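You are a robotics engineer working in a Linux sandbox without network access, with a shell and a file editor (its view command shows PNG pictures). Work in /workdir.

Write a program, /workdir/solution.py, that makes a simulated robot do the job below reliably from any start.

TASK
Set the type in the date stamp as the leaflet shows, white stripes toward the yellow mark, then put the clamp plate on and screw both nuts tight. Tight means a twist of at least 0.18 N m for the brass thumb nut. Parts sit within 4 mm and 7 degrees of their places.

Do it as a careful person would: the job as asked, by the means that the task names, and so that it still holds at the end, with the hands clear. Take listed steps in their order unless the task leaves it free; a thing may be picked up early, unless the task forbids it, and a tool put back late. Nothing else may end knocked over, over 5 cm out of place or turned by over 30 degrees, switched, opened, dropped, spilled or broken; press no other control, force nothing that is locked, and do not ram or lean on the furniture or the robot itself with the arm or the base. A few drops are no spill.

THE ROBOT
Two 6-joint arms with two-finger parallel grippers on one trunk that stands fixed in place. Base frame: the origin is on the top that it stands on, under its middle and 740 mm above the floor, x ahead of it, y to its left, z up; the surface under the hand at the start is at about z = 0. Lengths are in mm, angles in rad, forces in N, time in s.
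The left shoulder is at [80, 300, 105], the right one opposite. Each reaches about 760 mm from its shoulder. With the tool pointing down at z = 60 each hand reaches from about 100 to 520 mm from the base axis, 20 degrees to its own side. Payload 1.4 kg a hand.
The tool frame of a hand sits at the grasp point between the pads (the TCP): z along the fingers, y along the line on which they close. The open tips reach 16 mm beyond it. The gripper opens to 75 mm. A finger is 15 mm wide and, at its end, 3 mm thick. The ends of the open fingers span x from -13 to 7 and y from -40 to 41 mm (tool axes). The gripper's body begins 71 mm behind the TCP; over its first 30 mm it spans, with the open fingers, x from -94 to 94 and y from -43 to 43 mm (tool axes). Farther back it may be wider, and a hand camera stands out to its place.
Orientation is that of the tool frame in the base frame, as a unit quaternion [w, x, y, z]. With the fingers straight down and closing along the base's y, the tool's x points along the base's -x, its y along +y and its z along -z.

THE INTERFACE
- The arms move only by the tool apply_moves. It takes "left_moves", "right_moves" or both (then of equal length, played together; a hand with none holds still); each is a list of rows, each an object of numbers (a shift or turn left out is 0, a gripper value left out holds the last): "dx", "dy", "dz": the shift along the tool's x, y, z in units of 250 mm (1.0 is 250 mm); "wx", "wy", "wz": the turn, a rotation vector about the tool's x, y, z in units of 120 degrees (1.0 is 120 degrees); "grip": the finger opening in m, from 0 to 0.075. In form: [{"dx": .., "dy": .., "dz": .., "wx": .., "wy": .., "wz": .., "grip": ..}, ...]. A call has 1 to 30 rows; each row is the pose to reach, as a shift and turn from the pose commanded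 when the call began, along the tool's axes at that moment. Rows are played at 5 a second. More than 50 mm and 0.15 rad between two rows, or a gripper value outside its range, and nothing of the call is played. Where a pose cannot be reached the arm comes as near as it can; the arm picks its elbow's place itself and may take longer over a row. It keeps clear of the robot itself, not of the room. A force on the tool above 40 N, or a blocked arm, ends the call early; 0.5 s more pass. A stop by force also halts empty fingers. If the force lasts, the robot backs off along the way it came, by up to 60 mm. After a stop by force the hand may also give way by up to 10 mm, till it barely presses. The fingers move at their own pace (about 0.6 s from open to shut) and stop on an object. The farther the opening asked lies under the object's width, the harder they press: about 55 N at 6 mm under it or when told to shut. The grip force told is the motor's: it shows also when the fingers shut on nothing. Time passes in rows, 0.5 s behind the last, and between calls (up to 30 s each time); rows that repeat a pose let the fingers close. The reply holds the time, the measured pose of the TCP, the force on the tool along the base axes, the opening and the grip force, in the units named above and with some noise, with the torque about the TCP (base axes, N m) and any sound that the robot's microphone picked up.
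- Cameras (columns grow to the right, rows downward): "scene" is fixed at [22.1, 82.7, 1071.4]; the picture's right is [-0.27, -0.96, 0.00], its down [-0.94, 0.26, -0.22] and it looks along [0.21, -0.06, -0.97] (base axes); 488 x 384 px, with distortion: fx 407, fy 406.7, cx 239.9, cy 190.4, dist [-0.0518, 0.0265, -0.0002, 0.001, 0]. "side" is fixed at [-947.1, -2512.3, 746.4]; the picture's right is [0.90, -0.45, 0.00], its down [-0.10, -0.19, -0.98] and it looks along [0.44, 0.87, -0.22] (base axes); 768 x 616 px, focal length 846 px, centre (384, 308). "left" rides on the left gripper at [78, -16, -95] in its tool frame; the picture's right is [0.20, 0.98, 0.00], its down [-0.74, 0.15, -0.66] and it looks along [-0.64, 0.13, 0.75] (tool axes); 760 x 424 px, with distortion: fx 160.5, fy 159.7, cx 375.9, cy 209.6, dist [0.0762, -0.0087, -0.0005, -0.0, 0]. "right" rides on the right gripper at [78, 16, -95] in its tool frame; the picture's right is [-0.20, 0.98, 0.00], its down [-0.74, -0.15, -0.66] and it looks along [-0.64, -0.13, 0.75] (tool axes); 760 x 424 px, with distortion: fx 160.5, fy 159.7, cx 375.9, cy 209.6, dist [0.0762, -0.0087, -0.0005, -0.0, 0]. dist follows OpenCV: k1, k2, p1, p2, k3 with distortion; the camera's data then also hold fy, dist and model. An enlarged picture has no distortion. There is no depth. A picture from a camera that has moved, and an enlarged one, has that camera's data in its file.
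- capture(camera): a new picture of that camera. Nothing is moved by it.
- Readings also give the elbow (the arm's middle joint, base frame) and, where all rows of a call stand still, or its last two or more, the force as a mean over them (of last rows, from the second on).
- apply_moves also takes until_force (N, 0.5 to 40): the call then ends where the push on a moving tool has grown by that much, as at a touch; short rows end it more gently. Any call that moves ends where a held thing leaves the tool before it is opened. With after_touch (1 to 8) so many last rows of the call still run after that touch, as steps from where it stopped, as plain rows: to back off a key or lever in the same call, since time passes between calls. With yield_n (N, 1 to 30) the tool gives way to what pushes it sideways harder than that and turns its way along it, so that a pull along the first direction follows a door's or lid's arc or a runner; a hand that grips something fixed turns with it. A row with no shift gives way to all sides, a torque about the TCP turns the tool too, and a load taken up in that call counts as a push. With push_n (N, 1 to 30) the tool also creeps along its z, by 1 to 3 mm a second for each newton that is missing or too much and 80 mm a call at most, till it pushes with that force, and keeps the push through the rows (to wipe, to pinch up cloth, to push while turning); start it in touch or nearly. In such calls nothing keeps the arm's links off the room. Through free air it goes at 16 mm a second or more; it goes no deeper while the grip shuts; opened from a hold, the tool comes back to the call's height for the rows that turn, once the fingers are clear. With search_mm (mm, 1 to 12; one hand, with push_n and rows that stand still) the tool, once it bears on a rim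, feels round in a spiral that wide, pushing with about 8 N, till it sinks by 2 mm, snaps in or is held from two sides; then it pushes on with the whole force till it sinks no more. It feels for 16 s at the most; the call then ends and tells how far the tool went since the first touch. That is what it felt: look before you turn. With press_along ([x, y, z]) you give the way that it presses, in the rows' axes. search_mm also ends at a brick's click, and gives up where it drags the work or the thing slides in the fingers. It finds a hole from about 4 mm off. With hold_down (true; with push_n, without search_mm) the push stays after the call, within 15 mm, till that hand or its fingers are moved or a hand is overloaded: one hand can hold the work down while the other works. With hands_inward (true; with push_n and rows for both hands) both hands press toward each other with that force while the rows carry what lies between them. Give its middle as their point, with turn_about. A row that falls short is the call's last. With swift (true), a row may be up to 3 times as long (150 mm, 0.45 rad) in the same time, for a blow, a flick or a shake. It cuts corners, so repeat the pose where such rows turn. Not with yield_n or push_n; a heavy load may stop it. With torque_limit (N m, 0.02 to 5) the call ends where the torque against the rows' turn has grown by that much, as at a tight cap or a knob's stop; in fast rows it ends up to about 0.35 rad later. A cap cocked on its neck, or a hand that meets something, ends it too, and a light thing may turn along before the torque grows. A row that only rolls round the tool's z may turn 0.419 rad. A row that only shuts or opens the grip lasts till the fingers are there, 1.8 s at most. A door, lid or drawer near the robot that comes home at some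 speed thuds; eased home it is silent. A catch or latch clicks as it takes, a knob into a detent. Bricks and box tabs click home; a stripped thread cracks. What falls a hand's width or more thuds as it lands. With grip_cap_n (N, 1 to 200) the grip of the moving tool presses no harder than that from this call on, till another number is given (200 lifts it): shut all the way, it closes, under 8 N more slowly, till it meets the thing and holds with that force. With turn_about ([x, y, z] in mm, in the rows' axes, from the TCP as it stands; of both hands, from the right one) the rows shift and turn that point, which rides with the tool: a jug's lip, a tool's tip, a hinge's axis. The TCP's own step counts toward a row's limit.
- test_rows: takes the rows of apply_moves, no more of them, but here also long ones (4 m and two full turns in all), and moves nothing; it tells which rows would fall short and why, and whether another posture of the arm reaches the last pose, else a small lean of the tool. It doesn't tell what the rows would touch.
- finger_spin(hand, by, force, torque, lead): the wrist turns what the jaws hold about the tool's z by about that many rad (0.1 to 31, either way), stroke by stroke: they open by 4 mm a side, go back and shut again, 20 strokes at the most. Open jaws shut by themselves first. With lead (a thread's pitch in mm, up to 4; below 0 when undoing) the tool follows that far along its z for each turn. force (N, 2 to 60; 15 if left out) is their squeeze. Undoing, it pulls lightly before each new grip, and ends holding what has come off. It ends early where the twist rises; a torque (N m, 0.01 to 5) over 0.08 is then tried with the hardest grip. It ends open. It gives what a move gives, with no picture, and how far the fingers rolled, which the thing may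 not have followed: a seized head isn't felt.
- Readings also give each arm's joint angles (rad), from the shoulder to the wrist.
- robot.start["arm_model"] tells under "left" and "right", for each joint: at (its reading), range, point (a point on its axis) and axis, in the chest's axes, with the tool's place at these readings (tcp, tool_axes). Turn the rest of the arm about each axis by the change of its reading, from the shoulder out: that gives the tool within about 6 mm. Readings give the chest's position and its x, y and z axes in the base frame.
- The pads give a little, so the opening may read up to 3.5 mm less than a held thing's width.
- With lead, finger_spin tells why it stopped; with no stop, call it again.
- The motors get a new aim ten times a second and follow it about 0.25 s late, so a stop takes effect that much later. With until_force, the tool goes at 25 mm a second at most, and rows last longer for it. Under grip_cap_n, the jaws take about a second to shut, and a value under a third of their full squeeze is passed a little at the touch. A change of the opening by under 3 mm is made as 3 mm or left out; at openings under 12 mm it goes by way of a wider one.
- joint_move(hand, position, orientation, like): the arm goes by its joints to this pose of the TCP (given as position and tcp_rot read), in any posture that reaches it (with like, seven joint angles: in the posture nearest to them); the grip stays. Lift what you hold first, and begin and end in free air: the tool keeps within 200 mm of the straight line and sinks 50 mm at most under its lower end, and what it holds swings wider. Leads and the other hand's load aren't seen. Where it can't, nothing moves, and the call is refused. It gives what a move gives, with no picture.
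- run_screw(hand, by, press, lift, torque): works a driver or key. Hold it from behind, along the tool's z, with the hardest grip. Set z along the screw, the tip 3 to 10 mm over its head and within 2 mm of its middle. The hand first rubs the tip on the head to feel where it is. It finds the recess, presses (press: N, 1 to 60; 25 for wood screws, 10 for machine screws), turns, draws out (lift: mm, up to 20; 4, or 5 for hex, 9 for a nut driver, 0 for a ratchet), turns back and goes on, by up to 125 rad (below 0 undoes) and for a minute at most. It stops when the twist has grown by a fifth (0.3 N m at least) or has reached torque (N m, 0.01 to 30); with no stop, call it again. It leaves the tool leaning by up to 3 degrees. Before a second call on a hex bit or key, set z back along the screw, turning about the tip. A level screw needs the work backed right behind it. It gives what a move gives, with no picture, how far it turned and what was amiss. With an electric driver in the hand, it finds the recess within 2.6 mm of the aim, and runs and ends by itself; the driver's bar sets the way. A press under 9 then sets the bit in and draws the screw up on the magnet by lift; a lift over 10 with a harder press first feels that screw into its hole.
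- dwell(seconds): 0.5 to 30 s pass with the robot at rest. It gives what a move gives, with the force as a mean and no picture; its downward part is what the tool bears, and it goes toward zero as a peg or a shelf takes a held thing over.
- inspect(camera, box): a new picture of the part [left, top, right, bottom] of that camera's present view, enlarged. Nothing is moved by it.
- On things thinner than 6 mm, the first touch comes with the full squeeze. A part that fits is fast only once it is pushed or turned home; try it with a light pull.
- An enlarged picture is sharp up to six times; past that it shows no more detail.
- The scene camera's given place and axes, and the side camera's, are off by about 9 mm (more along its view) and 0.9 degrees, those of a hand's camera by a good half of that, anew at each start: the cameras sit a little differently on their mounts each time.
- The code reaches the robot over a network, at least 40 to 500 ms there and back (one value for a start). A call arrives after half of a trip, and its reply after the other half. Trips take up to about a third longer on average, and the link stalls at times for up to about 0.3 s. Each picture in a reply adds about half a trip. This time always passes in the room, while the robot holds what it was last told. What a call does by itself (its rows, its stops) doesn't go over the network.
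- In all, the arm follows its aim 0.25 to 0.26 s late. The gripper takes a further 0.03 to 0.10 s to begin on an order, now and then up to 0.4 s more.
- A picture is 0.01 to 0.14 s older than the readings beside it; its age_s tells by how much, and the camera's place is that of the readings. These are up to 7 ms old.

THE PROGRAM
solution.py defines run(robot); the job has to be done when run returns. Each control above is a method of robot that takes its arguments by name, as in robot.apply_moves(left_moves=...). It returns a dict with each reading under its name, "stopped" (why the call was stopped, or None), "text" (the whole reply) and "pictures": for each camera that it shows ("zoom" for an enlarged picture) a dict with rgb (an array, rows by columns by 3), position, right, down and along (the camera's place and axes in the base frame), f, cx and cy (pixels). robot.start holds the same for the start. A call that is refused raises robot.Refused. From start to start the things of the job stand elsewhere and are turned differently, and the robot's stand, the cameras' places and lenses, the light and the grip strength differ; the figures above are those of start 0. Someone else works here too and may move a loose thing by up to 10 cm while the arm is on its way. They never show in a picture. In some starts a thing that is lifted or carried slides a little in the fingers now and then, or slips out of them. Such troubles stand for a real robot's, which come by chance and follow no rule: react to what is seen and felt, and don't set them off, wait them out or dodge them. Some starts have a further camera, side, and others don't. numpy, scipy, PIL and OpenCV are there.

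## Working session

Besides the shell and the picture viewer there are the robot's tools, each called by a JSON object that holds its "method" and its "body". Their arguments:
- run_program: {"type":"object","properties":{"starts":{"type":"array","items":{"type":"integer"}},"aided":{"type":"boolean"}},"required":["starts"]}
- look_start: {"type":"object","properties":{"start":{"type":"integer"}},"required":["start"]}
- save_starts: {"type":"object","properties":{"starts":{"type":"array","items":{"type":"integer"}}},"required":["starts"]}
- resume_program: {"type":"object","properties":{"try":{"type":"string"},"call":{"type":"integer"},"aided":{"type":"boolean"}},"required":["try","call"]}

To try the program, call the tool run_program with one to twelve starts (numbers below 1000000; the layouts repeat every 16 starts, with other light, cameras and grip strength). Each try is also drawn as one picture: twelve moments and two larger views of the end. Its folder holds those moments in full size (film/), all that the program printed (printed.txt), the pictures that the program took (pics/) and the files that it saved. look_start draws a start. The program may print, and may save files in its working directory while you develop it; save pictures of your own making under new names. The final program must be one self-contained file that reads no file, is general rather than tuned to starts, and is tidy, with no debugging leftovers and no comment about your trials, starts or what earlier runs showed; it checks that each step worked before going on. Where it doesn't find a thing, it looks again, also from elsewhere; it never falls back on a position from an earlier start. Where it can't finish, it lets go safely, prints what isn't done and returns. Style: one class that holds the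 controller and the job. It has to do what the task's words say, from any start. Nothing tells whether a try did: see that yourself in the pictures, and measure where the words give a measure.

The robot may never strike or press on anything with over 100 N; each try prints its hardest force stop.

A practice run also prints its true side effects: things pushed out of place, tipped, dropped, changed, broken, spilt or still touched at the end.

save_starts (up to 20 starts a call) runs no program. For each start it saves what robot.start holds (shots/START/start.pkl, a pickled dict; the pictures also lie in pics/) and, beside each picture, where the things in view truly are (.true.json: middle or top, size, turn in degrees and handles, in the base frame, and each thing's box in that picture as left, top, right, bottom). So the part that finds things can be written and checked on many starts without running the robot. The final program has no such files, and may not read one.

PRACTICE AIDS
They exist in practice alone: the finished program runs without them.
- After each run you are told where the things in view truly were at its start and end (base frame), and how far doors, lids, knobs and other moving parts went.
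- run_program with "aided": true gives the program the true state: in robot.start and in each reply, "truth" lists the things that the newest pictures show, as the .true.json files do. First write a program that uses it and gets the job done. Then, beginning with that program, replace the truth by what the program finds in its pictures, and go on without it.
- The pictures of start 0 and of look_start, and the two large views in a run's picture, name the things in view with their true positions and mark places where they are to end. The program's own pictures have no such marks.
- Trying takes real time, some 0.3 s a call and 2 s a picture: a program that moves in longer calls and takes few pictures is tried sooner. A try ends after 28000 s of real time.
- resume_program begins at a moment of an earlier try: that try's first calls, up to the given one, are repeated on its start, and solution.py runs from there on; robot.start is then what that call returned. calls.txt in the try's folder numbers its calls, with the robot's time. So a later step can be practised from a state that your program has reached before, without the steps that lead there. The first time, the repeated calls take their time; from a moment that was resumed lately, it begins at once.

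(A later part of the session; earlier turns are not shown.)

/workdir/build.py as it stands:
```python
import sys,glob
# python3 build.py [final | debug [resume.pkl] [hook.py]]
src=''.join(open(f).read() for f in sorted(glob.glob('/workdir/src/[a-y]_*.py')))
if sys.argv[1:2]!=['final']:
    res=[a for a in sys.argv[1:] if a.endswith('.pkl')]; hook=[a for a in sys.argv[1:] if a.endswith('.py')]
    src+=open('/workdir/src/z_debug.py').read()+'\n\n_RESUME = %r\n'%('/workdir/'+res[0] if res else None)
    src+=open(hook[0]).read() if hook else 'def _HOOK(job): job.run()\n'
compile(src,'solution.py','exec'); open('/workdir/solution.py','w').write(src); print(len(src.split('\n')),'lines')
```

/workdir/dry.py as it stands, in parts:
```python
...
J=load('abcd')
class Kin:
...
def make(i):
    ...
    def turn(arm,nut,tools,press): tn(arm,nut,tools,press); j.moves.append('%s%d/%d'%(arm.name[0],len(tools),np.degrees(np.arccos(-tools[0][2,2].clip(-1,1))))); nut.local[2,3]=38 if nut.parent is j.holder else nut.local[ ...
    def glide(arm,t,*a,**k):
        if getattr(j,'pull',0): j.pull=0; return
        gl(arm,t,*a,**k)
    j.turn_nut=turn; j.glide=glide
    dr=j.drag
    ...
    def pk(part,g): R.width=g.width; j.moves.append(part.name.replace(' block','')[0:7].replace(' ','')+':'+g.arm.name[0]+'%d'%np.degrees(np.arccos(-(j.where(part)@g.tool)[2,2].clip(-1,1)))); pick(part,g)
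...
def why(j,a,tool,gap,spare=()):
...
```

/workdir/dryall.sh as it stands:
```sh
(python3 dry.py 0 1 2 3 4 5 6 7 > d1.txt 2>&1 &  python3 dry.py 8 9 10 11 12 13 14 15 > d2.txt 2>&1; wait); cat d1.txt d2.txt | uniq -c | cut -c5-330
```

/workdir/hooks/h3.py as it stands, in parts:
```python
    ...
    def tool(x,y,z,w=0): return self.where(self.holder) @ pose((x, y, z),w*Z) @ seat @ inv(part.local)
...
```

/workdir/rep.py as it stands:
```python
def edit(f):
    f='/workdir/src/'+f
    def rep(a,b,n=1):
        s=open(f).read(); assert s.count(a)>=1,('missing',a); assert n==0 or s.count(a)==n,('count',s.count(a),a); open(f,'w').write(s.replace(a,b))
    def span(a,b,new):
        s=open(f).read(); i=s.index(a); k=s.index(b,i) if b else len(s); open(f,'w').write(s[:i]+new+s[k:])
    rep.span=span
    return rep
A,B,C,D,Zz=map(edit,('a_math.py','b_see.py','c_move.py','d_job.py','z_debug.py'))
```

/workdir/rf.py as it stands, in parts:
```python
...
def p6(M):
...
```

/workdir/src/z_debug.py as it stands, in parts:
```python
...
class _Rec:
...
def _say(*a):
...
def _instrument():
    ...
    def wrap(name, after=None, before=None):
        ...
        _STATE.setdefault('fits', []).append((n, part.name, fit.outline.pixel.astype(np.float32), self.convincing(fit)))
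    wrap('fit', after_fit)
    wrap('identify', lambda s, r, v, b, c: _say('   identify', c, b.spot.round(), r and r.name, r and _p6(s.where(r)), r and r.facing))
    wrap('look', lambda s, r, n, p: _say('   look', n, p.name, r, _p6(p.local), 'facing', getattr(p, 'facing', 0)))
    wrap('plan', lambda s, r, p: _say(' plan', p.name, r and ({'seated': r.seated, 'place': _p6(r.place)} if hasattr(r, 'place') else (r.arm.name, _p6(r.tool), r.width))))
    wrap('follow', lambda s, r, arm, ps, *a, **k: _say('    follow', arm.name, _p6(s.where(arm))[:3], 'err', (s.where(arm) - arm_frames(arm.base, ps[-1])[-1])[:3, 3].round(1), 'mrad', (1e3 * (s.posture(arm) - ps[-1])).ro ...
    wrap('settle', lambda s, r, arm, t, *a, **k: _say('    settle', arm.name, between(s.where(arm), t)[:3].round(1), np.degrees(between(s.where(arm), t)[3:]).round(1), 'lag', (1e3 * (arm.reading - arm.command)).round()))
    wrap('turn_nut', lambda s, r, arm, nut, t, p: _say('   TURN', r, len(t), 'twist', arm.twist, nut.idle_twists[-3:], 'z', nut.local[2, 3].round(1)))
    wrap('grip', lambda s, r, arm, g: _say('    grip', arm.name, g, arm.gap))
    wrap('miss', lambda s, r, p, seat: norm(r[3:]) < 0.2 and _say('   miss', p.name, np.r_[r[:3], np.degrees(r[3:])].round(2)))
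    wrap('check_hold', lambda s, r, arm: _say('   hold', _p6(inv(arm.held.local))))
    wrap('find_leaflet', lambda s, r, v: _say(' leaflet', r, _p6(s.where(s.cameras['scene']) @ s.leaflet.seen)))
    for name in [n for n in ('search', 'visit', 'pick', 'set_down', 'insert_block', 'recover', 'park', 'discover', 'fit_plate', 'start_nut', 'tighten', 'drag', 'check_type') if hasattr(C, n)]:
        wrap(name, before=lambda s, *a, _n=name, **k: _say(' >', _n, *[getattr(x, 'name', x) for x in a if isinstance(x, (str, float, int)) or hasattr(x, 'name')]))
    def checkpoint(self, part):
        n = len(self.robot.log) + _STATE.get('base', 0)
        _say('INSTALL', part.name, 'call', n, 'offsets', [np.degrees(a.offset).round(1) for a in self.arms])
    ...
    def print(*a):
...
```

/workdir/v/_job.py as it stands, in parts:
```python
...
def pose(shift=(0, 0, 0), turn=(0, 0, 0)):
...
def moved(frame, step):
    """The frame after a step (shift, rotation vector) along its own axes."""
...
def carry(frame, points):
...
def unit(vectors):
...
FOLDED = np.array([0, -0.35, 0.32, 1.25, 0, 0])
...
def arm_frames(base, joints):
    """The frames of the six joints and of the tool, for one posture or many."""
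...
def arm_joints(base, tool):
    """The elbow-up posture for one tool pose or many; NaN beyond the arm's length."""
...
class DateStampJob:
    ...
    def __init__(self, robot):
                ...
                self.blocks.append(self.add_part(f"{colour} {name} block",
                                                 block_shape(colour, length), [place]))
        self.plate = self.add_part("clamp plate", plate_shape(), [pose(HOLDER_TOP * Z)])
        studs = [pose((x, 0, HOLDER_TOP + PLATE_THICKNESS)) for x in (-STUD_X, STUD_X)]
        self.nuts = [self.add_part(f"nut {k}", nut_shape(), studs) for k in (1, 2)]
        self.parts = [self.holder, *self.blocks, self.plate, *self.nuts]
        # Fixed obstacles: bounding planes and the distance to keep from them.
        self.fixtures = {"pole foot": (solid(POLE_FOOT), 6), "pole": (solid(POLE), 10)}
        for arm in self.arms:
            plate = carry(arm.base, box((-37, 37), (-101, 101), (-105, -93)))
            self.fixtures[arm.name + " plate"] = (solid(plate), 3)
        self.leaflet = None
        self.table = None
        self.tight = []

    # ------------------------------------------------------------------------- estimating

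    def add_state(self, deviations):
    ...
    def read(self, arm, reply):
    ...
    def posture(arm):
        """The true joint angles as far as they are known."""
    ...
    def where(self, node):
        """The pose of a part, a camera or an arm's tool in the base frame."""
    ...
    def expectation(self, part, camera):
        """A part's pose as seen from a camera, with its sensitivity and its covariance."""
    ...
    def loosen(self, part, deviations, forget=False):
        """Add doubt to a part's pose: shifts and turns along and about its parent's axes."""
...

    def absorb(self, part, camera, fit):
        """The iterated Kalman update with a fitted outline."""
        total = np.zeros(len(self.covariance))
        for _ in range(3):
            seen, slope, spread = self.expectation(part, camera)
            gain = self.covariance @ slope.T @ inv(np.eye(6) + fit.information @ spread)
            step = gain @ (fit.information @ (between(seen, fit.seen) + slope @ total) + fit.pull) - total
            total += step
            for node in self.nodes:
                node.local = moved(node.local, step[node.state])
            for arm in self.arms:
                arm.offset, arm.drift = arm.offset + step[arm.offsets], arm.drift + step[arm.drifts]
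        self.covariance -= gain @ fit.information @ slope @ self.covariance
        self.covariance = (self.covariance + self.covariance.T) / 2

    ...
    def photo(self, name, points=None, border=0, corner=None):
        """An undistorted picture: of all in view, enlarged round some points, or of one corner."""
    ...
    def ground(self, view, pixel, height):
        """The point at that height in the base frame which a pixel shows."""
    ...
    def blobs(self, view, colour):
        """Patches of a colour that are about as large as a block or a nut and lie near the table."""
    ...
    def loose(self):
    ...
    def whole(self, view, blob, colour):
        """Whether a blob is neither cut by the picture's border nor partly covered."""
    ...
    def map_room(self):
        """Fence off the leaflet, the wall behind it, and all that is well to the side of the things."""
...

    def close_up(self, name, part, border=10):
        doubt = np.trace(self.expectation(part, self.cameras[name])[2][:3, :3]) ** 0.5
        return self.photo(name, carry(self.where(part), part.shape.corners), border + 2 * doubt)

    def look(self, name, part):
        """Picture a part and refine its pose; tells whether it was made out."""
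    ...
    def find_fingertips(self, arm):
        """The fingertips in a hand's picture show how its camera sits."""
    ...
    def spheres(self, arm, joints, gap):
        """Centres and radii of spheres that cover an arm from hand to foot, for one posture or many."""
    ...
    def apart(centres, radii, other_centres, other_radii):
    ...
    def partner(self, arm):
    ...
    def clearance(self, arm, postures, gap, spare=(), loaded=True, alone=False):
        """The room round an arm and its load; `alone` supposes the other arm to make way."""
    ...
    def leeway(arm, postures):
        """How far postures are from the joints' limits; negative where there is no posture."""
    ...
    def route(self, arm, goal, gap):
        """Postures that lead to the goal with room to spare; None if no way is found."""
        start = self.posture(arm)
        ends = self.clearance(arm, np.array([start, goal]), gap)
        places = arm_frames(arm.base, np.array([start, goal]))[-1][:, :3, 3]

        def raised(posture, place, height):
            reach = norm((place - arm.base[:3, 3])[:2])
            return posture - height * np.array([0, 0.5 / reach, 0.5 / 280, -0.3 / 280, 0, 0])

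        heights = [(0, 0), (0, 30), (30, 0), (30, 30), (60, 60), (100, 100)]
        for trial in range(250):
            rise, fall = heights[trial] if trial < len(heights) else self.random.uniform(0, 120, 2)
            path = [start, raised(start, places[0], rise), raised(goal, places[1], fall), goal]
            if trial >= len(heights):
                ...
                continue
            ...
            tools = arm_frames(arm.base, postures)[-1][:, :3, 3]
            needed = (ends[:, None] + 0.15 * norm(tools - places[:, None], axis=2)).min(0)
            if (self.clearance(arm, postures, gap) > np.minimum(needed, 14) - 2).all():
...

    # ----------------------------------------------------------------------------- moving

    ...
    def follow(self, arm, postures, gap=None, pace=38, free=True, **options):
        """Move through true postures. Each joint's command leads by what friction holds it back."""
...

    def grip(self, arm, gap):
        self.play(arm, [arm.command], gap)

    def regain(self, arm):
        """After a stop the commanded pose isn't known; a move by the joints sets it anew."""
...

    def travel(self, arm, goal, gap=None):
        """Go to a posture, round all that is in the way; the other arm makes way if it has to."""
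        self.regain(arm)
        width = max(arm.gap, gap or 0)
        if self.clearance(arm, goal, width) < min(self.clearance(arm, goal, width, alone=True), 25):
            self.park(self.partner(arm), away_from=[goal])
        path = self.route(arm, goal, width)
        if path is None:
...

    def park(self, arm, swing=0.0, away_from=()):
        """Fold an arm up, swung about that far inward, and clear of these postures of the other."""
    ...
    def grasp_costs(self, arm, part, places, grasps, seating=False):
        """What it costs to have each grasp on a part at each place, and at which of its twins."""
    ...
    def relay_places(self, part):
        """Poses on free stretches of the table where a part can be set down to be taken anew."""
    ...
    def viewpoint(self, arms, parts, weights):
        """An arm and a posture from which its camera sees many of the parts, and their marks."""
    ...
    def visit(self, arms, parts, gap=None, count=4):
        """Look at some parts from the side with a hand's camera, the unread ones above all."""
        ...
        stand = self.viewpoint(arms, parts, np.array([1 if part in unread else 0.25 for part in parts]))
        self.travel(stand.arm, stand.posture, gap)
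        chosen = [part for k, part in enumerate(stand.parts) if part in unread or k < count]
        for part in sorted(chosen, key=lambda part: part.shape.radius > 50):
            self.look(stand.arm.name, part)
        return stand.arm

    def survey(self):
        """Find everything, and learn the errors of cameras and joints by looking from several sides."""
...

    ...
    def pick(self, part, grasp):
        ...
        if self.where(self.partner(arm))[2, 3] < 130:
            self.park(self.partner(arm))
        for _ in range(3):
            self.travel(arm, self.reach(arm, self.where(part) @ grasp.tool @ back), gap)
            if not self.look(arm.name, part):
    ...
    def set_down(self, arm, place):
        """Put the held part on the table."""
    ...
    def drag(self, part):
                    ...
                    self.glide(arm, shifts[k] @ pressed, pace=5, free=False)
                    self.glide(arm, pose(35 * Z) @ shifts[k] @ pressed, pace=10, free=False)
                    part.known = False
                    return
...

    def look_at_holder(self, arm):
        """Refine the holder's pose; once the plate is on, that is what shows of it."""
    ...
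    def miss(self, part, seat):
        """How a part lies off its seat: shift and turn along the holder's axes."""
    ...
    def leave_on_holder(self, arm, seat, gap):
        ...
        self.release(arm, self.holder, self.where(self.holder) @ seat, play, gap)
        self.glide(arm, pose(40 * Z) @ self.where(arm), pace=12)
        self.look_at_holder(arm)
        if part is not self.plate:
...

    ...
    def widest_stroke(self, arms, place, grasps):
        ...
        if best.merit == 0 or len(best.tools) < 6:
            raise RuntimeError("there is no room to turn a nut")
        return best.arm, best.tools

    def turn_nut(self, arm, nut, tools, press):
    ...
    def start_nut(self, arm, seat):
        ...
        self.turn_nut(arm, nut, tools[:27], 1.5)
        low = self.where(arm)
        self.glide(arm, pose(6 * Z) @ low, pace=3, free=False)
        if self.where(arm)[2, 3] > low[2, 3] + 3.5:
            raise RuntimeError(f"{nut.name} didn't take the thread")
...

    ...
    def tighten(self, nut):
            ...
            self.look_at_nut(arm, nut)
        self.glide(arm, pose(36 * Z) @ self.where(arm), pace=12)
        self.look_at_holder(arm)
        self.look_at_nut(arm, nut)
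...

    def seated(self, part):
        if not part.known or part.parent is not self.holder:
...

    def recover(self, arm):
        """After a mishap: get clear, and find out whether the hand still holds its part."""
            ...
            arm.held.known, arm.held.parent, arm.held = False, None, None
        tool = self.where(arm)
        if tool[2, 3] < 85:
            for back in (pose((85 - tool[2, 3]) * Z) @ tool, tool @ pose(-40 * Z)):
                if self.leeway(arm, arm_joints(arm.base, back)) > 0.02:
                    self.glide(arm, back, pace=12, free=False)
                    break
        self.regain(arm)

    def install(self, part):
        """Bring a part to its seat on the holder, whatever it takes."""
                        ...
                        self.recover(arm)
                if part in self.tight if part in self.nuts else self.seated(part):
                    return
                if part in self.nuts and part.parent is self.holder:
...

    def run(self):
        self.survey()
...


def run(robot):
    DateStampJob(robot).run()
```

```bash
cd /workdir && cat > t2.py <<'E'
from dry import *
from rf import p6
np.set_printoptions(precision=2,suppress=True,linewidth=200)
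for i in map(int,sys.argv[1:]):
    j,R=make(i); ro=j.route
    class Stop(Exception): pass
    cnt=[0]
    def route(arm,goal,gap):
        r=ro(arm,goal,gap)
        if r is None:
            s=j.posture(arm); print(i,arm.name,'held',arm.held and arm.held.name,'start',s,p6(j.where(arm))[:3],j.clearance(arm,s,gap),why(j,arm,j.where(arm),gap),'\n  goal',goal,p6(J.arm_frames(arm.base,goal)[-1])[:3],j.clearance(arm,goal,gap),j.clearance(arm,goal,gap,alone=True),why(j,arm,J.arm_frames(arm.base,goal)[-1],gap),'\n  other',j.posture(j.partner(arm)))
            print('  direct',j.clearance(arm,np.linspace(s,goal,12),gap).round())
            cnt[0]+=1
            if cnt[0]>1: raise Stop
        return r
    j.route=route
    try:
        for a in j.arms: j.park(a)
        for a in j.arms*2: st=j.viewpoint([a],j.loose(),np.ones(len(j.loose()))); j.travel(a,st.posture,75); j.park(a)
        for b in j.parts[1:]: j.install(b)
    except Stop: pass
E
python3 t2.py 3 7 13
```

```text
3 right held None start [ 1.04  0.76 -0.64  1.18  0.22 -0.66] [297.86 121.6   85.54] 14.212471008300781 ('leeway 0.35', []) 
  goal [ 0.35  0.83 -0.66  1.4   0.   -1.86] [ 524. -174.   61.] 1.4012527465820312 1.4012527465820312 ('leeway 0.13', ['leaflet 1.4 (sphere 56)']) 
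  other [-0.   -0.35  0.32  1.25  0.   -0.  ]
  direct [14. 10.  6. 12. 18. 16. 14. 11.  9.  6.  3.  1.]
3 right held None start [ 1.04  0.76 -0.64  1.18  0.22 -0.66] [297.86 121.6   85.54] 14.212471008300781 ('leeway 0.35', []) 
  goal [ 0.35  0.83 -0.66  1.4   0.   -1.86] [ 524. -174.   61.] 1.4012527465820312 1.4012527465820312 ('leeway 0.13', ['leaflet 1.4 (sphere 56)']) 
  other [-0.   -0.35  0.32  1.25  0.   -0.  ]
  direct [14. 10.  6. 12. 18. 16. 14. 11.  9.  6.  3.  1.]
7 right held None start [ 0.6   0.68 -0.54  1.25 -0.11  0.56] [423.45 -45.6   88.79] 17.366661071777344 ('leeway 0.29', []) 
  goal [ 0.33  0.82 -0.53  0.65 -0.41  0.51] [ 615.56 -156.8    56.81] 6.916038513183594 6.916038513183594 ('leeway 0.55', []) 
  other [ 0.   -0.35  0.32  1.25 -0.    0.  ]
  direct [17. 12. 12. 14. 13. 12. 11. 10.  9.  9.  8.  7.]
7 right held None start [ 0.6   0.68 -0.54  1.25 -0.11  0.56] [423.45 -45.6   88.79] 17.366661071777344 ('leeway 0.29', []) 
  goal [ 0.33  0.82 -0.53  0.65 -0.41  0.51] [ 615.56 -156.8    56.81] 6.916038513183594 6.916038513183594 ('leeway 0.55', []) 
  other [ 0.   -0.35  0.32  1.25 -0.    0.  ]
  direct [17. 12. 12. 14. 13. 12. 11. 10.  9.  9.  8.  7.]
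13 left held nut 2 start [-1.48 -0.19  0.68  1.08 -0.   -1.46] [36. 88. 61.] 7.870532989501953 ('leeway 0.46', ['nut 20 -2.0 (sphere 19)']) 
  goal [-0.07 -0.04  0.4   1.21  0.   -1.94] [331.89 239.89  99.  ] 28.0 28.0 ('leeway 0.12', []) 
  other [ 0.15 -0.35  0.32  1.25 -0.    0.  ]
  direct [  8.  -9. -13.  17.   6.  10.  11.  15.  18.  21.  25.  28.]
13 left held nut 2 start [-1.48 -0.19  0.68  1.08 -0.   -1.46] [36. 88. 61.] 7.870532989501953 ('leeway 0.46', ['nut 20 -2.0 (sphere 19)']) 
  goal [-0.07 -0.04  0.4   1.21  0.   -1.94] [331.89 239.89  99.  ] 28.0 28.0 ('leeway 0.12', []) 
  other [ 0.6  -0.35  0.32  1.25 -0.    0.  ]
  direct [  8.  -9. -13.  17.   6.  10.  11.  15.  18.  21.  25.  28.]
```

```bash
cd /workdir && python3 - <<'E'
from rep import *
C('''        for trial in range(250):
            rise''','''        best, least = None, np.inf
        for trial in range(300):
            rise''')
C.span('''            needed = (ends[:, None]''','''    # ----------------------------------------------------------------------------- moving''','''            needed, wished = (np.minimum((ends[:, None] + rate * norm(tools - places[:, None], axis=2)).min(0),
                                         most) - 2 for rate, most in ((0.03, 6), (0.15, 14)))
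            room = self.clearance(arm, postures, gap)
            if (room > needed).all() and (wished - room).max() < least:
                best, least = path[1:], (wished - room).max()
            if least < trial / 10:
                break
        return best

''')
E
bash dryall.sh
```

```text
  1 0 sim 362 cpu 8 16 redday:r0 redmon:l0 redyea:r0 redyea:r0 redwor:l0 blueda:r0 bluemo:r0 blueye:l0 bluewo:r0 clampp:r0 nut1:r0 r27/0 r36/0 nut2:r0 r27/0 r35/0
  1 1 sim 346 cpu 9 16 redday:r0 redmon:l0 redyea:r0 redwor:r12 blueda:l0 bluemo:r0 blueye:r0 bluewo:r0 bluewo:r0 clampp:l0 nut1:l0 l15/0 r26/11 nut2:r0 r27/0 r35/0
  1 2 sim 334 cpu 9 16 redday:l0 redmon:l0 redyea:l0 redwor:l0 blueda:l42 blueda:l0 bluemo:l0 blueye:l11 bluewo:l0 clampp:l0 nut1:l0 l27/0 l35/0 nut2:l0 l27/0 l35/0
  1 3 sim 423 cpu 21 21 redday:l0 redmon:r24 redmon:l0 redyea:l24 redyea:l0 redwor:r42 redwor:l0 blueda:l0 bluemo:r12 bluemo:l0 DRAG:l40 [-57.  57.   0.] blueye:l42 blueye:l0 bluewo:l12 clampp:r20 nut1:r0 r27/0 l35/0 nut2:l12 l27/12 l36/0
  1 Trouble: there is no room to take the red year block.
  1 4 sim 338 cpu 8 17 redday:l0 redmon:l12 redyea:l0 redyea:l11 redwor:l24 redwor:l0 blueda:l0 bluemo:l11 blueye:l0 bluewo:l11 clampp:l0 nut1:l0 l27/0 l36/0 nut2:l0 l27/0 l35/0
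  1 5 sim 369 cpu 9 17 redday:r0 redmon:l0 redyea:r11 redwor:l0 redwor:l0 blueda:l11 bluemo:r0 blueye:r24 blueye:r0 bluewo:r0 clampp:r0 nut1:l0 l27/0 l36/0 nut2:r0 r14/0 r26/11
  1 6 sim 347 cpu 26 16 redday:l0 redmon:l0 redyea:l34 redyea:l0 redwor:l0 blueda:l0 bluemo:l0 blueye:l0 bluewo:l0 clampp:l0 nut1:l0 l27/0 l35/0 nut2:l0 l27/0 l35/0
  9 Trouble: a pose is out of the right arm's reach.
  1 FAIL the nut 2 isn't in its place
  1 7 sim 527 cpu 8 28 redday:r0 redmon:l12 redyea:r0 redyea:r11 redwor:r42 redwor:r0 blueda:l11 bluemo:r12 bluemo:r11 blueye:l42 blueye:r11 bluewo:r0 clampp:r0 DRAG:l54 [-74.  31.   0.] nut1:l42 nut1:l0 l27/0 l35/0 nut2:r24 r18/23 r18/24 r19/24 r19/24 r19/24 r19/24 r19/24 r19/24 r19/24
  1 8 sim 402 cpu 17 19 redday:r11 redday:l0 redmon:l0 redyea:l0 redyea:l0 redwor:l0 blueda:l11 bluemo:l0 blueye:l24 blueye:l0 bluewo:l0 bluewo:l0 clampp:l0 nut1:l0 l27/0 l36/0 nut2:l0 l16/0 l16/0
  1 9 sim 359 cpu 10 18 redday:l12 redmon:l24 redmon:l0 redyea:r0 redyea:l0 redwor:l0 blueda:l0 bluemo:l0 blueye:l42 blueye:l0 bluewo:l0 clampp:l0 nut1:l0 l27/0 l35/0 nut2:l0 l15/0 l15/0
  1 10 sim 330 cpu 8 16 redday:l0 redmon:l0 redyea:l0 redwor:l11 blueda:l24 blueda:l0 bluemo:l0 blueye:l11 bluewo:l0 clampp:l0 nut1:l0 l27/0 l35/0 nut2:l0 l27/0 l36/0
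  1 11 sim 382 cpu 13 18 redday:r42 redday:l0 redmon:l0 redyea:r11 redyea:l0 redwor:l0 blueda:l0 bluemo:l0 blueye:l0 bluewo:r0 bluewo:l0 clampp:l0 nut1:l0 l27/0 l35/0 nut2:l0 l27/0 l35/0
  1 Trouble: a pose is out of the left arm's reach.
  1 12 sim 329 cpu 8 15 redday:r0 redmon:r0 redyea:r0 redwor:r0 blueda:l0 bluemo:l0 blueye:l0 bluewo:r0 clampp:l0 nut1:l0 l10/0 r34/11 nut2:r0 r27/0 r36/0
  1 13 sim 336 cpu 7 15 redday:l0 redmon:l11 redyea:l0 redwor:l0 blueda:l0 bluemo:l0 blueye:l0 bluewo:l0 clampp:l0 nut1:l0 l27/0 l35/0 nut2:l0 l27/0 l35/0
  1 14 sim 382 cpu 12 17 redday:l0 redmon:l0 redyea:l0 redwor:l12 blueda:l42 blueda:l0 bluemo:r11 bluemo:l0 blueye:l0 bluewo:l0 clampp:l0 nut1:l24 l27/24 l35/0 nut2:l0 l27/0 l35/0
  1 15 sim 339 cpu 8 16 redday:l0 redmon:l0 redyea:l0 redwor:l0 blueda:l0 bluemo:l0 blueye:l42 blueye:l0 bluewo:l11 clampp:l0 nut1:l0 l27/0 l36/0 nut2:l0 l27/0 l35/0
```

```bash
cd /workdir && python3 - <<'E'
from rep import *
C("    def grip(self, arm, gap):",'''    def rise(self, arm, height):
        """Lift the tool straight up; where its reach ends, the shoulder does the rest."""
        heights = np.linspace(0, height, int(height / 12) + 2)
        postures = [self.posture(arm)]
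        for step in heights[1:]:
            posture = arm_joints(arm.base, pose(step * Z) @ self.where(arm))
            if self.leeway(arm, posture) < 0.01:
                distance = norm((self.where(arm) - arm.base)[:2, 3])
                posture = postures[-1] - heights[1] / distance * np.eye(6)[1]
            postures.append(posture)
        self.follow(arm, postures[1:], pace=15, free=False)

    def grip(self, arm, gap):''')
C('''    def travel(self, arm, goal, gap=None):
        """Go to a posture, round all that is in the way; the other arm makes way if it has to."""
        self.regain(arm)
        width = max(arm.gap, gap or 0)
        if self.clearance(arm, goal, width) < min(self.clearance(arm, goal, width, alone=True), 25):
            self.park(self.partner(arm), away_from=[goal])
''','''    def make_way(self, arm, postures):
        """Move the other arm off if it is near these postures."""
        other = self.partner(arm)
        centres, radii = self.spheres(other, self.posture(other), other.gap)
        if self.apart(*self.spheres(arm, np.array(postures), 75), centres[:-2], radii[:-2]).min() < 40:
            self.park(other, away_from=postures)

    def travel(self, arm, goal, gap=None):
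        """Go to a posture, round all that is in the way; the other arm makes way if it has to."""
        self.regain(arm)
        width = max(arm.gap, gap or 0)
        self.make_way(arm, [goal])
''')
D('''            self.park(self.partner(arm))
        for _ in range(3):''','''            self.park(self.partner(arm))
        self.make_way(arm, [goal])
        for _ in range(3):''')
D("        self.glide(arm, pose(40 * Z) @ self.where(arm), pace=12)\n","        self.rise(arm, 40)\n")
D("        self.glide(arm, pose(36 * Z) @ self.where(arm), pace=12)\n","        self.rise(arm, 36)\n")
D("                    self.glide(arm, pose(35 * Z) @ shifts[k] @ pressed, pace=10, free=False)\n","                    self.rise(arm, 45)\n")
D('''        low = self.where(arm)
        self.glide(arm, pose(6 * Z) @ low, pace=3, free=False)
''','''        low = self.where(arm)
        self.rise(arm, 6)
''')
D('''        tool = self.where(arm)
        if tool[2, 3] < 85:
            for back in (pose((85 - tool[2, 3]) * Z) @ tool, tool @ pose(-40 * Z)):
                if self.leeway(arm, arm_joints(arm.base, back)) > 0.02:
                    self.glide(arm, back, pace=12, free=False)
                    break
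        self.regain(arm)''','''        if arm.held is None and 3 < arm.gap < 66 and self.where(arm)[2, 3] < 85:
            self.grip(arm, arm.gap + 6)
        if self.where(arm)[2, 3] < 85:
            self.rise(arm, 90 - self.where(arm)[2, 3])
        self.regain(arm)''')
D('''            raise RuntimeError("there is no room to turn a nut")
''','''            raise RuntimeError("there is no room to turn a nut")
        self.make_way(best.arm, arm_joints(best.arm.base, place @ best.tools[::5]))
''')
B('''    def absorb(self, part, camera, fit):''','''    def absorb(self, part, camera, fit):''')
B("    def close_up(self",'''    def register(self, name):
        """Line a camera up roughly, by the shift that brings most of its blobs onto known parts."""
        view = self.photo(name)
        pairs = [(part, blob) for colour in ("red", "blue", "brass") for blob in self.blobs(view, colour)
                 for part in self.loose() if part.shape.colour == colour and blob.scale > 0.35
                 and norm((blob.spot - self.where(part)[:3, 3])[:2]) < 75 and self.whole(view, blob, colour)]
        if not pairs:
            return
        centres = np.array([carry(self.where(part), [part.shape.centre])[0] for part, _ in pairs])
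        shifts = np.array([self.ground(view, blob.middle, centre[2]) for (_, blob), centre in zip(pairs, centres)])
        shifts -= centres
        agree = norm(shifts[:, None] - shifts, axis=2) < 8 + 0.08 * norm(centres[:, None] - centres, axis=2)
        for k in np.flatnonzero(agree[np.argmax(agree.sum(1) - norm(shifts, axis=1) / 40)]):
            part, blob = pairs[k]
            seen, _, spread = self.expectation(part, view.camera)
            centre = carry(seen, [part.shape.centre])[0]
            ray = unit(np.r_[(blob.middle - view.centre) / view.f, 1])
            step = np.r_[seen[:3, :3].T @ (ray * (ray @ centre) - centre), 0, 0, 0]
            across = np.pad(np.eye(3) - np.outer(ray @ seen[:3, :3], ray @ seen[:3, :3]), (0, 3))
            if step @ inv(spread + 16 * np.eye(6)) @ step < 14:
                self.absorb(part, view.camera, Record(seen=moved(seen, step), information=across / 16, pull=0))

    def close_up(self''')
D('''        self.travel(stand.arm, stand.posture, gap)
        chosen''','''        self.travel(stand.arm, stand.posture, gap)
        if gap is not None:
            stand.arm.checked += self.find_fingertips(stand.arm)
            self.register(stand.arm.name)
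        chosen''')
D('''        for arm in self.arms:
            gaps = [75, 20]
            for _ in range(5):
                if gaps:
                    self.visit([arm], self.loose(), gaps[0])
                    gaps = gaps[self.find_fingertips(arm):]
            self.park(arm)
        self.map_room()
''','''        for arm in self.arms:
            self.calibrate(arm)
        self.map_room()
''')
D("    def survey(self):",'''    def calibrate(self, arm):
        """Learn how a hand's camera sits and how its joints read, from a few looks round."""
        arm.checked = 0
        for _ in range(5):
            if arm.checked < 2:
                self.visit([arm], self.loose(), (75, 20)[arm.checked])
        self.park(arm)

    def survey(self):''')
D.span("    def run(self):","def run(robot):",'''    def check_type(self):
        """Before the plate covers them: every block has to be seen in its place, stripe toward the mark."""
        for _ in range(3):
            for block in self.blocks:
                self.install(block)
            unseen = list(self.blocks)
            for _ in range(3):
                if unseen:
                    stand = self.viewpoint(self.arms, unseen, np.ones(len(unseen)))
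                    self.travel(stand.arm, stand.posture)
                    self.look_at_holder(stand.arm)
                    for block in stand.parts:
                        self.loosen(block, (1, 0.3, 1, 0.02, 0.02, 0.02))
                    unseen = [block for block in unseen if not self.look(stand.arm.name, block)]
            for block in unseen:
                block.known, block.parent = False, None
            if all(self.seated(block) for block in self.blocks):
                return
        raise RuntimeError("the type doesn't stay in its place")

    def withdraw(self, arm):
        """Put down what the hand still holds, and fold the arm away."""
        self.recover(arm)
        if arm.held is not None:
            places = self.relay_places(arm.held)
            grasp = Record(tool=inv(arm.held.local), width=arm.gap)
            costs, twins = self.grasp_costs(arm, arm.held, places, [grasp])
            self.set_down(arm, places[costs.argmin()] @ arm.held.shape.twins[twins[costs.argmin(), 0]])
        self.park(arm)

    def run(self):
        try:
            self.survey()
            self.check_type()
            for part in (self.plate, *self.nuts):
                self.install(part)
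        except RuntimeError as trouble:
            print(f"Giving up: {trouble}.")
        for arm in self.arms:
            try:
                self.withdraw(arm)
            except RuntimeError as trouble:
                print(f"The {arm.name} arm isn't folded away: {trouble}.")
        left = [part.name for part in self.parts[1:] if not self.done(part)]
        print("Not done: " + ", ".join(left) + "." if left else "The type is set and both nuts are tight.")


''')
D("                if part in self.tight if part in self.nuts else self.seated(part):\n","                if self.done(part):\n")
D.span("    def seated(self","    def recover(",'''    def done(self, part):
        if part in self.nuts:
            return part in self.tight
        if not part.known or part.parent is not self.holder:
            return False
        misses = [self.miss(part, part.places[0] @ twin) for twin in part.shape.twins]
        return any(norm(miss[:3]) < 3.3 and norm(miss[3:]) < 0.1 for miss in misses)

''')
D("self.seated(block)","self.done(block)")
Zz("    wrap('grip',","    wrap('register', lambda s, r, n: _say('   register', n, [np.degrees(a.offset).round(1) for a in s.arms if a.name == n], (s.cameras[n].local - s.cameras[n].parent.mount)[:3, 3].round(1)))\n    wrap('grip',")
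s=open('/workdir/dry.py').read()
s=s.replace("""    def glide(arm,t,*a,**k):
        if getattr(j,'pull',0): j.pull=0; return
        gl(arm,t,*a,**k)
    j.turn_nut=turn; j.glide=glide""","""    ri=j.rise
    def rise(arm,h):
        if h>6: ri(arm,h)
    j.turn_nut=turn; j.rise=rise""")
s=s.replace("for b in j.parts[1:]: j.install(b)","j.survey=lambda:None; j.run()")
open('/workdir/dry.py','w').write(s)
E
grep -n "in self.tight\|part in self\.\|in self.arms" src/*.py | wc -l; python3 dry.py 4 7 12 | uniq -c
```

```text
41
      1 Trouble: there is no room to take the red year block.
      1 The type is set and both nuts are tight.
      1 4 sim 350 cpu 4 17 redday:l0 redmon:l12 redyea:l0 redyea:l11 redwor:l24 redwor:l0 blueda:l0 bluemo:l11 blueye:l0 bluewo:l11 clampp:l0 nut1:l0 l27/0 l36/0 nut2:l0 l27/0 l35/0
      1 The type is set and both nuts are tight.
      1 7 sim 443 cpu 8 21 redday:r0 redmon:l12 redyea:r0 redyea:r11 redwor:r42 redwor:r0 blueda:l11 bluemo:r12 bluemo:r11 blueye:l42 blueye:r11 bluewo:r0 clampp:r0 DRAG:l54 [-74.  31.  -0.] nut1:l42 nut1:l0 l27/0 l35/0 nut2:r24 r18/24 r18/24
      1 The type is set and both nuts are tight.
      1 12 sim 334 cpu 3 15 redday:r0 redmon:r0 redyea:r0 redwor:r0 blueda:l0 bluemo:l0 blueye:l0 bluewo:r0 clampp:l0 nut1:l0 l10/0 r34/11 nut2:r0 r27/0 r36/0
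```

```bash
cd /workdir && cat > t2.py <<'E'
from dry import *
from rf import p6
np.set_printoptions(precision=2,suppress=True,linewidth=200)
j,R=make(4); pk=j.pick
def pick(p,g):
    try: pk(p,g)
    except RuntimeError as e:
        t=j.where(p)@g.tool; q=J.arm_joints(g.arm.base,t); print(e,g.arm.name,p6(t),why(j,g.arm,t,28,[p]),j.clearance(g.arm,q,28,[p]),j.clearance(g.arm,q,28,[p],alone=True),[j.posture(a) for a in j.arms]); raise
j.pick=pick
for a in j.arms: j.park(a)
for a in j.arms*2: st=j.viewpoint([a],j.loose(),np.ones(len(j.loose()))); j.travel(a,st.posture,75); j.park(a)
for b in j.parts[1:5]: j.install(b)
E
python3 t2.py
```

```text
there is no room to take the red year block left [213.26 -62.01  31.   130.57 123.9   -0.  ] ('leeway 0.37', []) -2.8271494120495433 15.000000000000085 [array([-1.21,  0.66, -0.41,  1.33, -0.  ,  0.41]), array([ 0.45, -0.35,  0.32,  1.25, -0.  ,  0.  ])]
Trouble: there is no room to take the red year block.
```

```bash
cd /workdir && python3 - <<'E'
from rep import *
A("FOLDED = np.array([0, -0.35, 0.32, 1.25, 0, 0])\n","FOLDED, RAISED = np.array([[0, -0.35, 0.32, 1.25, 0, 0], [0, -0.35, -0.35, 1.3, 0, 0]])\n")
C('''        swings = np.linspace(-1.5, 1.5, 21)
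        postures = FOLDED + np.outer(swings, np.eye(6)[0])
        merit = np.minimum(self.clearance(arm, postures, 75), 20) * 5 - 15 * abs(swings + arm.side * swing)
''','''        swings = np.outer(np.linspace(-1.5, 1.5, 21), np.eye(6)[0])
        postures = np.vstack([FOLDED + swings, RAISED + swings])
        merit = (5 * np.minimum(self.clearance(arm, postures, 75), 20)
                 - 15 * abs(postures[:, 0] + arm.side * swing) + 25 * postures[:, 2])
''')
C('''        for posture in away_from:
            distance = self.apart(*self.spheres(arm, postures, 75), *self.spheres(other, posture, 75))
            merit += np.minimum(distance, 70) / len(away_from)
''','''        centres, radii = self.spheres(arm, postures, 75)
        for posture in away_from:
            distance = self.apart(centres[:, :-2], radii[:-2], *self.spheres(other, posture, 75))
            merit += 2 * np.minimum(distance, 60) / len(away_from)
''')
E
python3 t2.py; python3 build.py
```

```text
1902 lines
```

{"method": "run_program", "body": {"starts": [40,39,35,45]}}

```text
start 40: the program ran to its end; ended at 1037 s after 1064 calls; force stops 0; side effects: none; picture: runs/026_start40/film.png
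truly, at the start (base frame, mm): type holder middle [252.0, 220.0, 24.0], turned -178.0 degrees; red word block middle [345.0, 345.0, 17.0], turned -37.0 degrees; red day block middle [269.0, -150.0, 17.0], turned -23.0 degrees; red month block middle [339.0, 415.0, 17.0], turned 143.0 degrees; red year block middle [413.0, 317.0, 17.0], turned -19.0 degrees; blue word block middle [145.0, 26.0, 17.0], turned -90.0 degrees; blue day block middle [536.0, 379.0, 17.0], turned -167.0 degrees; blue month block middle [194.0, -31.0, 17.0], turned 152.0 degrees; blue year block middle [588.0, 426.0, 17.0], turned -28.0 degrees; clamp plate middle [441.0, 57.0, 4.0], turned 46.0 degrees; brass thumb nut middle [527.0, 290.0, 7.0], turned -5.0 degrees; brass thumb nut middle [293.0, 16.0, 7.0], turned -46.0 degrees; date stamp leaflet middle [551.0, -56.0, 133.0], turned -135.0 degrees
truly, at the end (base frame, mm): type holder middle [252.0, 220.0, 24.0], turned -178.0 degrees; red word block middle [211.0, 204.0, 37.0], turned -178.0 degrees; red day block middle [244.0, 204.0, 37.0], turned -178.0 degrees; red month block middle [268.0, 205.0, 37.0], turned -178.0 degrees; red year block middle [300.0, 206.0, 37.0], turned -178.0 degrees; blue word block middle [210.0, 234.0, 37.0], turned -178.0 degrees; blue day block middle [242.0, 234.0, 37.0], turned -178.0 degrees; blue month block middle [266.0, 235.0, 37.0], turned -178.0 degrees; blue year block middle [298.0, 236.0, 37.0], turned -178.0 degrees; clamp plate middle [441.0, 57.0, 4.0], turned 46.0 degrees; brass thumb nut middle [527.0, 290.0, 7.0], turned -5.0 degrees; brass thumb nut middle [293.0, 16.0, 7.0], turned -46.0 degrees; date stamp leaflet middle [551.0, -56.0, 133.0], turned -135.0 degrees
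Trouble: the red day block isn't where it was.
Trouble: not found: red day block, red year block, red word block, blue day block, blue month block, blue word block.
Trouble: not found: red day block, red year block, red word block, blue day block, blue month block, blue word block.
Trouble: not found: red day block, red year block, red word block, blue day block, blue month block, blue word block.
Trouble: not found: red day block, red year block, red word block, blue day block, blue month block, blue word block.
Trouble: not found: red day block, red year block, red word block, blue day block, blue month block, blue word block.
Trouble: not found: red day block, red year block, red word block, blue day block, blue month block, blue word block.
Trouble: not found: red day block, red year block, red word block, blue day block, blue month block, blue word block.
Trouble: not found: red day block, red year block, red word block, blue day block, blue month block, blue word block.
Trouble: not found: red day block, red year block, red word block, blue day block, blue month block, blue word block.
Giving up: the red day block isn't in its place.
Not done: red day block, red month block, red year block, red word block, blue day block, blue month block, blue word block, clamp plate, nut 1, nut 2.
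sim 1037 s, wall 1382 s, 1064 calls

start 39: the program ran to its end; ended at 1088 s after 1172 calls; force stops 0; side effects: none; picture: runs/026_start39/film.png
truly, at the start (base frame, mm): type holder middle [383.0, -32.0, 24.0], turned -178.0 degrees; red word block middle [651.0, -168.0, 17.0], turned 151.0 degrees; red day block middle [194.0, -153.0, 17.0], turned -83.0 degrees; red month block middle [497.0, 130.0, 17.0], turned 163.0 degrees; red year block middle [91.0, 24.0, 17.0], turned 91.0 degrees; blue word block middle [304.0, -192.0, 17.0], turned -168.0 degrees; blue day block middle [317.0, 137.0, 17.0], turned 40.0 degrees; blue month block middle [-11.0, -107.0, 17.0], turned -124.0 degrees; blue year block middle [634.0, 89.0, 17.0], turned -45.0 degrees; clamp plate middle [414.0, -128.0, 4.0], turned -179.0 degrees; brass thumb nut middle [722.0, -10.0, 7.0], turned -40.0 degrees; brass thumb nut middle [206.0, -30.0, 7.0], turned 167.0 degrees; date stamp leaflet middle [382.0, -342.0, 133.0], turned -177.0 degrees
truly, at the end (base frame, mm): type holder middle [383.0, -32.0, 24.0], turned -178.0 degrees; red word block middle [343.0, -49.0, 37.0], turned -178.0 degrees; red day block middle [375.0, -47.0, 37.0], turned -178.0 degrees; red month block middle [399.0, -46.0, 37.0], turned -178.0 degrees; red year block middle [431.0, -45.0, 37.0], turned -178.0 degrees; blue word block middle [341.0, -19.0, 37.0], turned -178.0 degrees; blue day block middle [374.0, -17.0, 37.0], turned -178.0 degrees; blue month block middle [397.0, -16.0, 37.0], turned -178.0 degrees; blue year block middle [429.0, -14.0, 37.0], turned -178.0 degrees; clamp plate middle [414.0, -128.0, 4.0], turned -179.0 degrees; brass thumb nut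 middle [722.0, -10.0, 7.0], turned -40.0 degrees; brass thumb nut middle [206.0, -30.0, 7.0], turned 167.0 degrees; date stamp leaflet middle [382.0, -342.0, 133.0], turned -177.0 degrees
Trouble: the red month block isn't where it was.
Trouble: not found: red day block, red year block, blue day block, blue month block.
Trouble: not found: red day block, red year block, blue day block, blue month block.
Trouble: not found: red day block, red year block, blue day block, blue month block.
Trouble: not found: red day block, red year block, blue day block, blue month block.
Trouble: not found: red day block, red year block, blue day block, blue month block.
Trouble: not found: red day block, red year block, blue day block, blue month block.
Trouble: not found: red day block, red year block, blue day block, blue month block.
Trouble: not found: red day block, red year block, blue day block, blue month block.
Trouble: not found: red day block, red year block, blue day block, blue month block.
Giving up: the red day block isn't in its place.
Not done: red day block, red year block, blue day block, blue month block, blue year block, clamp plate, nut 1, nut 2.
sim 1088 s, wall 1488 s, 1172 calls

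start 35: the program ran to its end; ended at 540 s after 694 calls; force stops 0; side effects: type red day is still touched; picture: runs/026_start35/film.png
truly, at the start (base frame, mm): type holder middle [297.0, 127.0, 24.0], turned 99.0 degrees; red word block middle [583.0, -64.0, 17.0], turned -137.0 degrees; red day block middle [127.0, 75.0, 17.0], turned -154.0 degrees; red month block middle [505.0, -55.0, 17.0], turned -148.0 degrees; red year block middle [486.0, -5.0, 17.0], turned 143.0 degrees; blue word block middle [468.0, 103.0, 17.0], turned 99.0 degrees; blue day block middle [331.0, -36.0, 17.0], turned 157.0 degrees; blue month block middle [33.0, 81.0, 17.0], turned 108.0 degrees; blue year block middle [676.0, 32.0, 17.0], turned 144.0 degrees; clamp plate middle [345.0, -118.0, 4.0], turned 175.0 degrees; brass thumb nut middle [524.0, -174.0, 7.0], turned -98.0 degrees; brass thumb nut middle [-7.0, -152.0, 7.0], turned -97.0 degrees; date stamp leaflet middle [374.0, -349.0, 133.0], turned -179.0 degrees
truly, at the end (base frame, mm): type holder middle [297.0, 127.0, 24.0], turned 99.0 degrees; red word block middle [583.0, -64.0, 17.0], turned -137.0 degrees; red day block middle [313.0, -266.0, 178.0], turned 47.0 degrees; red month block middle [505.0, -55.0, 17.0], turned -148.0 degrees; red year block middle [486.0, -5.0, 17.0], turned 143.0 degrees; blue word block middle [468.0, 103.0, 17.0], turned 99.0 degrees; blue day block middle [331.0, -36.0, 17.0], turned 157.0 degrees; blue month block middle [33.0, 81.0, 17.0], turned 108.0 degrees; blue year block middle [676.0, 32.0, 17.0], turned 144.0 degrees; clamp plate middle [345.0, -118.0, 4.0], turned 175.0 degrees; brass thumb nut middle [524.0, -174.0, 7.0], turned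 -98.0 degrees; brass thumb nut middle [-7.0, -152.0, 7.0], turned -97.0 degrees; date stamp leaflet middle [374.0, -349.0, 133.0], turned -179.0 degrees
Trouble: the red day block isn't where it was.
Trouble: not found: red day block.
Trouble: not found: red day block.
Trouble: not found: red day block.
Trouble: not found: red day block.
Trouble: not found: red day block.
Trouble: not found: red day block.
Trouble: not found: red day block.
Trouble: not found: red day block.
Giving up: the red day block isn't in its place.
The right arm isn't folded away: a pose is out of the right arm's reach.
Not done: red day block, red month block, red year block, red word block, blue day block, blue month block, blue year block, blue word block, clamp plate, nut 1, nut 2.
sim 540 s, wall 1049 s, 694 calls

start 45: the program ran to its end; ended at 54 s after 71 calls; force stops 0; side effects: none; picture: runs/026_start45/film.png
truly, at the start (base frame, mm): type holder middle [258.0, 166.0, 24.0], turned -135.0 degrees; red word block middle [451.0, 472.0, 17.0], turned -43.0 degrees; red day block middle [448.0, 143.0, 17.0], turned 43.0 degrees; red month block middle [198.0, 364.0, 17.0], turned -168.0 degrees; red year block middle [141.0, 59.0, 17.0], turned 164.0 degrees; blue word block middle [162.0, -107.0, 17.0], turned 89.0 degrees; blue day block middle [348.0, 366.0, 17.0], turned 101.0 degrees; blue month block middle [287.0, -17.0, 17.0], turned -113.0 degrees; blue year block middle [392.0, 292.0, 17.0], turned 133.0 degrees; clamp plate middle [301.0, 94.0, 4.0], turned -133.0 degrees; brass thumb nut middle [430.0, 196.0, 7.0], turned -24.0 degrees; brass thumb nut middle [36.0, 88.0, 7.0], turned 59.0 degrees; date stamp leaflet middle [480.0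, -56.0, 133.0], turned -135.0 degrees
truly, at the end (base frame, mm): type holder middle [258.0, 166.0, 24.0], turned -135.0 degrees; red word block middle [451.0, 472.0, 17.0], turned -43.0 degrees; red day block middle [448.0, 143.0, 17.0], turned 43.0 degrees; red month block middle [198.0, 364.0, 17.0], turned -168.0 degrees; red year block middle [141.0, 59.0, 17.0], turned 164.0 degrees; blue word block middle [162.0, -107.0, 17.0], turned 89.0 degrees; blue day block middle [348.0, 366.0, 17.0], turned 101.0 degrees; blue month block middle [287.0, -17.0, 17.0], turned -113.0 degrees; blue year block middle [392.0, 292.0, 17.0], turned 133.0 degrees; clamp plate middle [301.0, 94.0, 4.0], turned -133.0 degrees; brass thumb nut middle [430.0, 196.0, 7.0], turned -24.0 degrees; brass thumb nut middle [36.0, 88.0, 7.0], turned 59.0 degrees; date stamp leaflet middle [480.0, -56.0, 133.0], turned -135.0 degrees
Giving up: there is no place to look from.
Not done: red day block, red month block, red year block, red word block, blue day block, blue month block, blue year block, blue word block, clamp plate, nut 1, nut 2.
sim 54 s, wall 94 s, 71 calls
```

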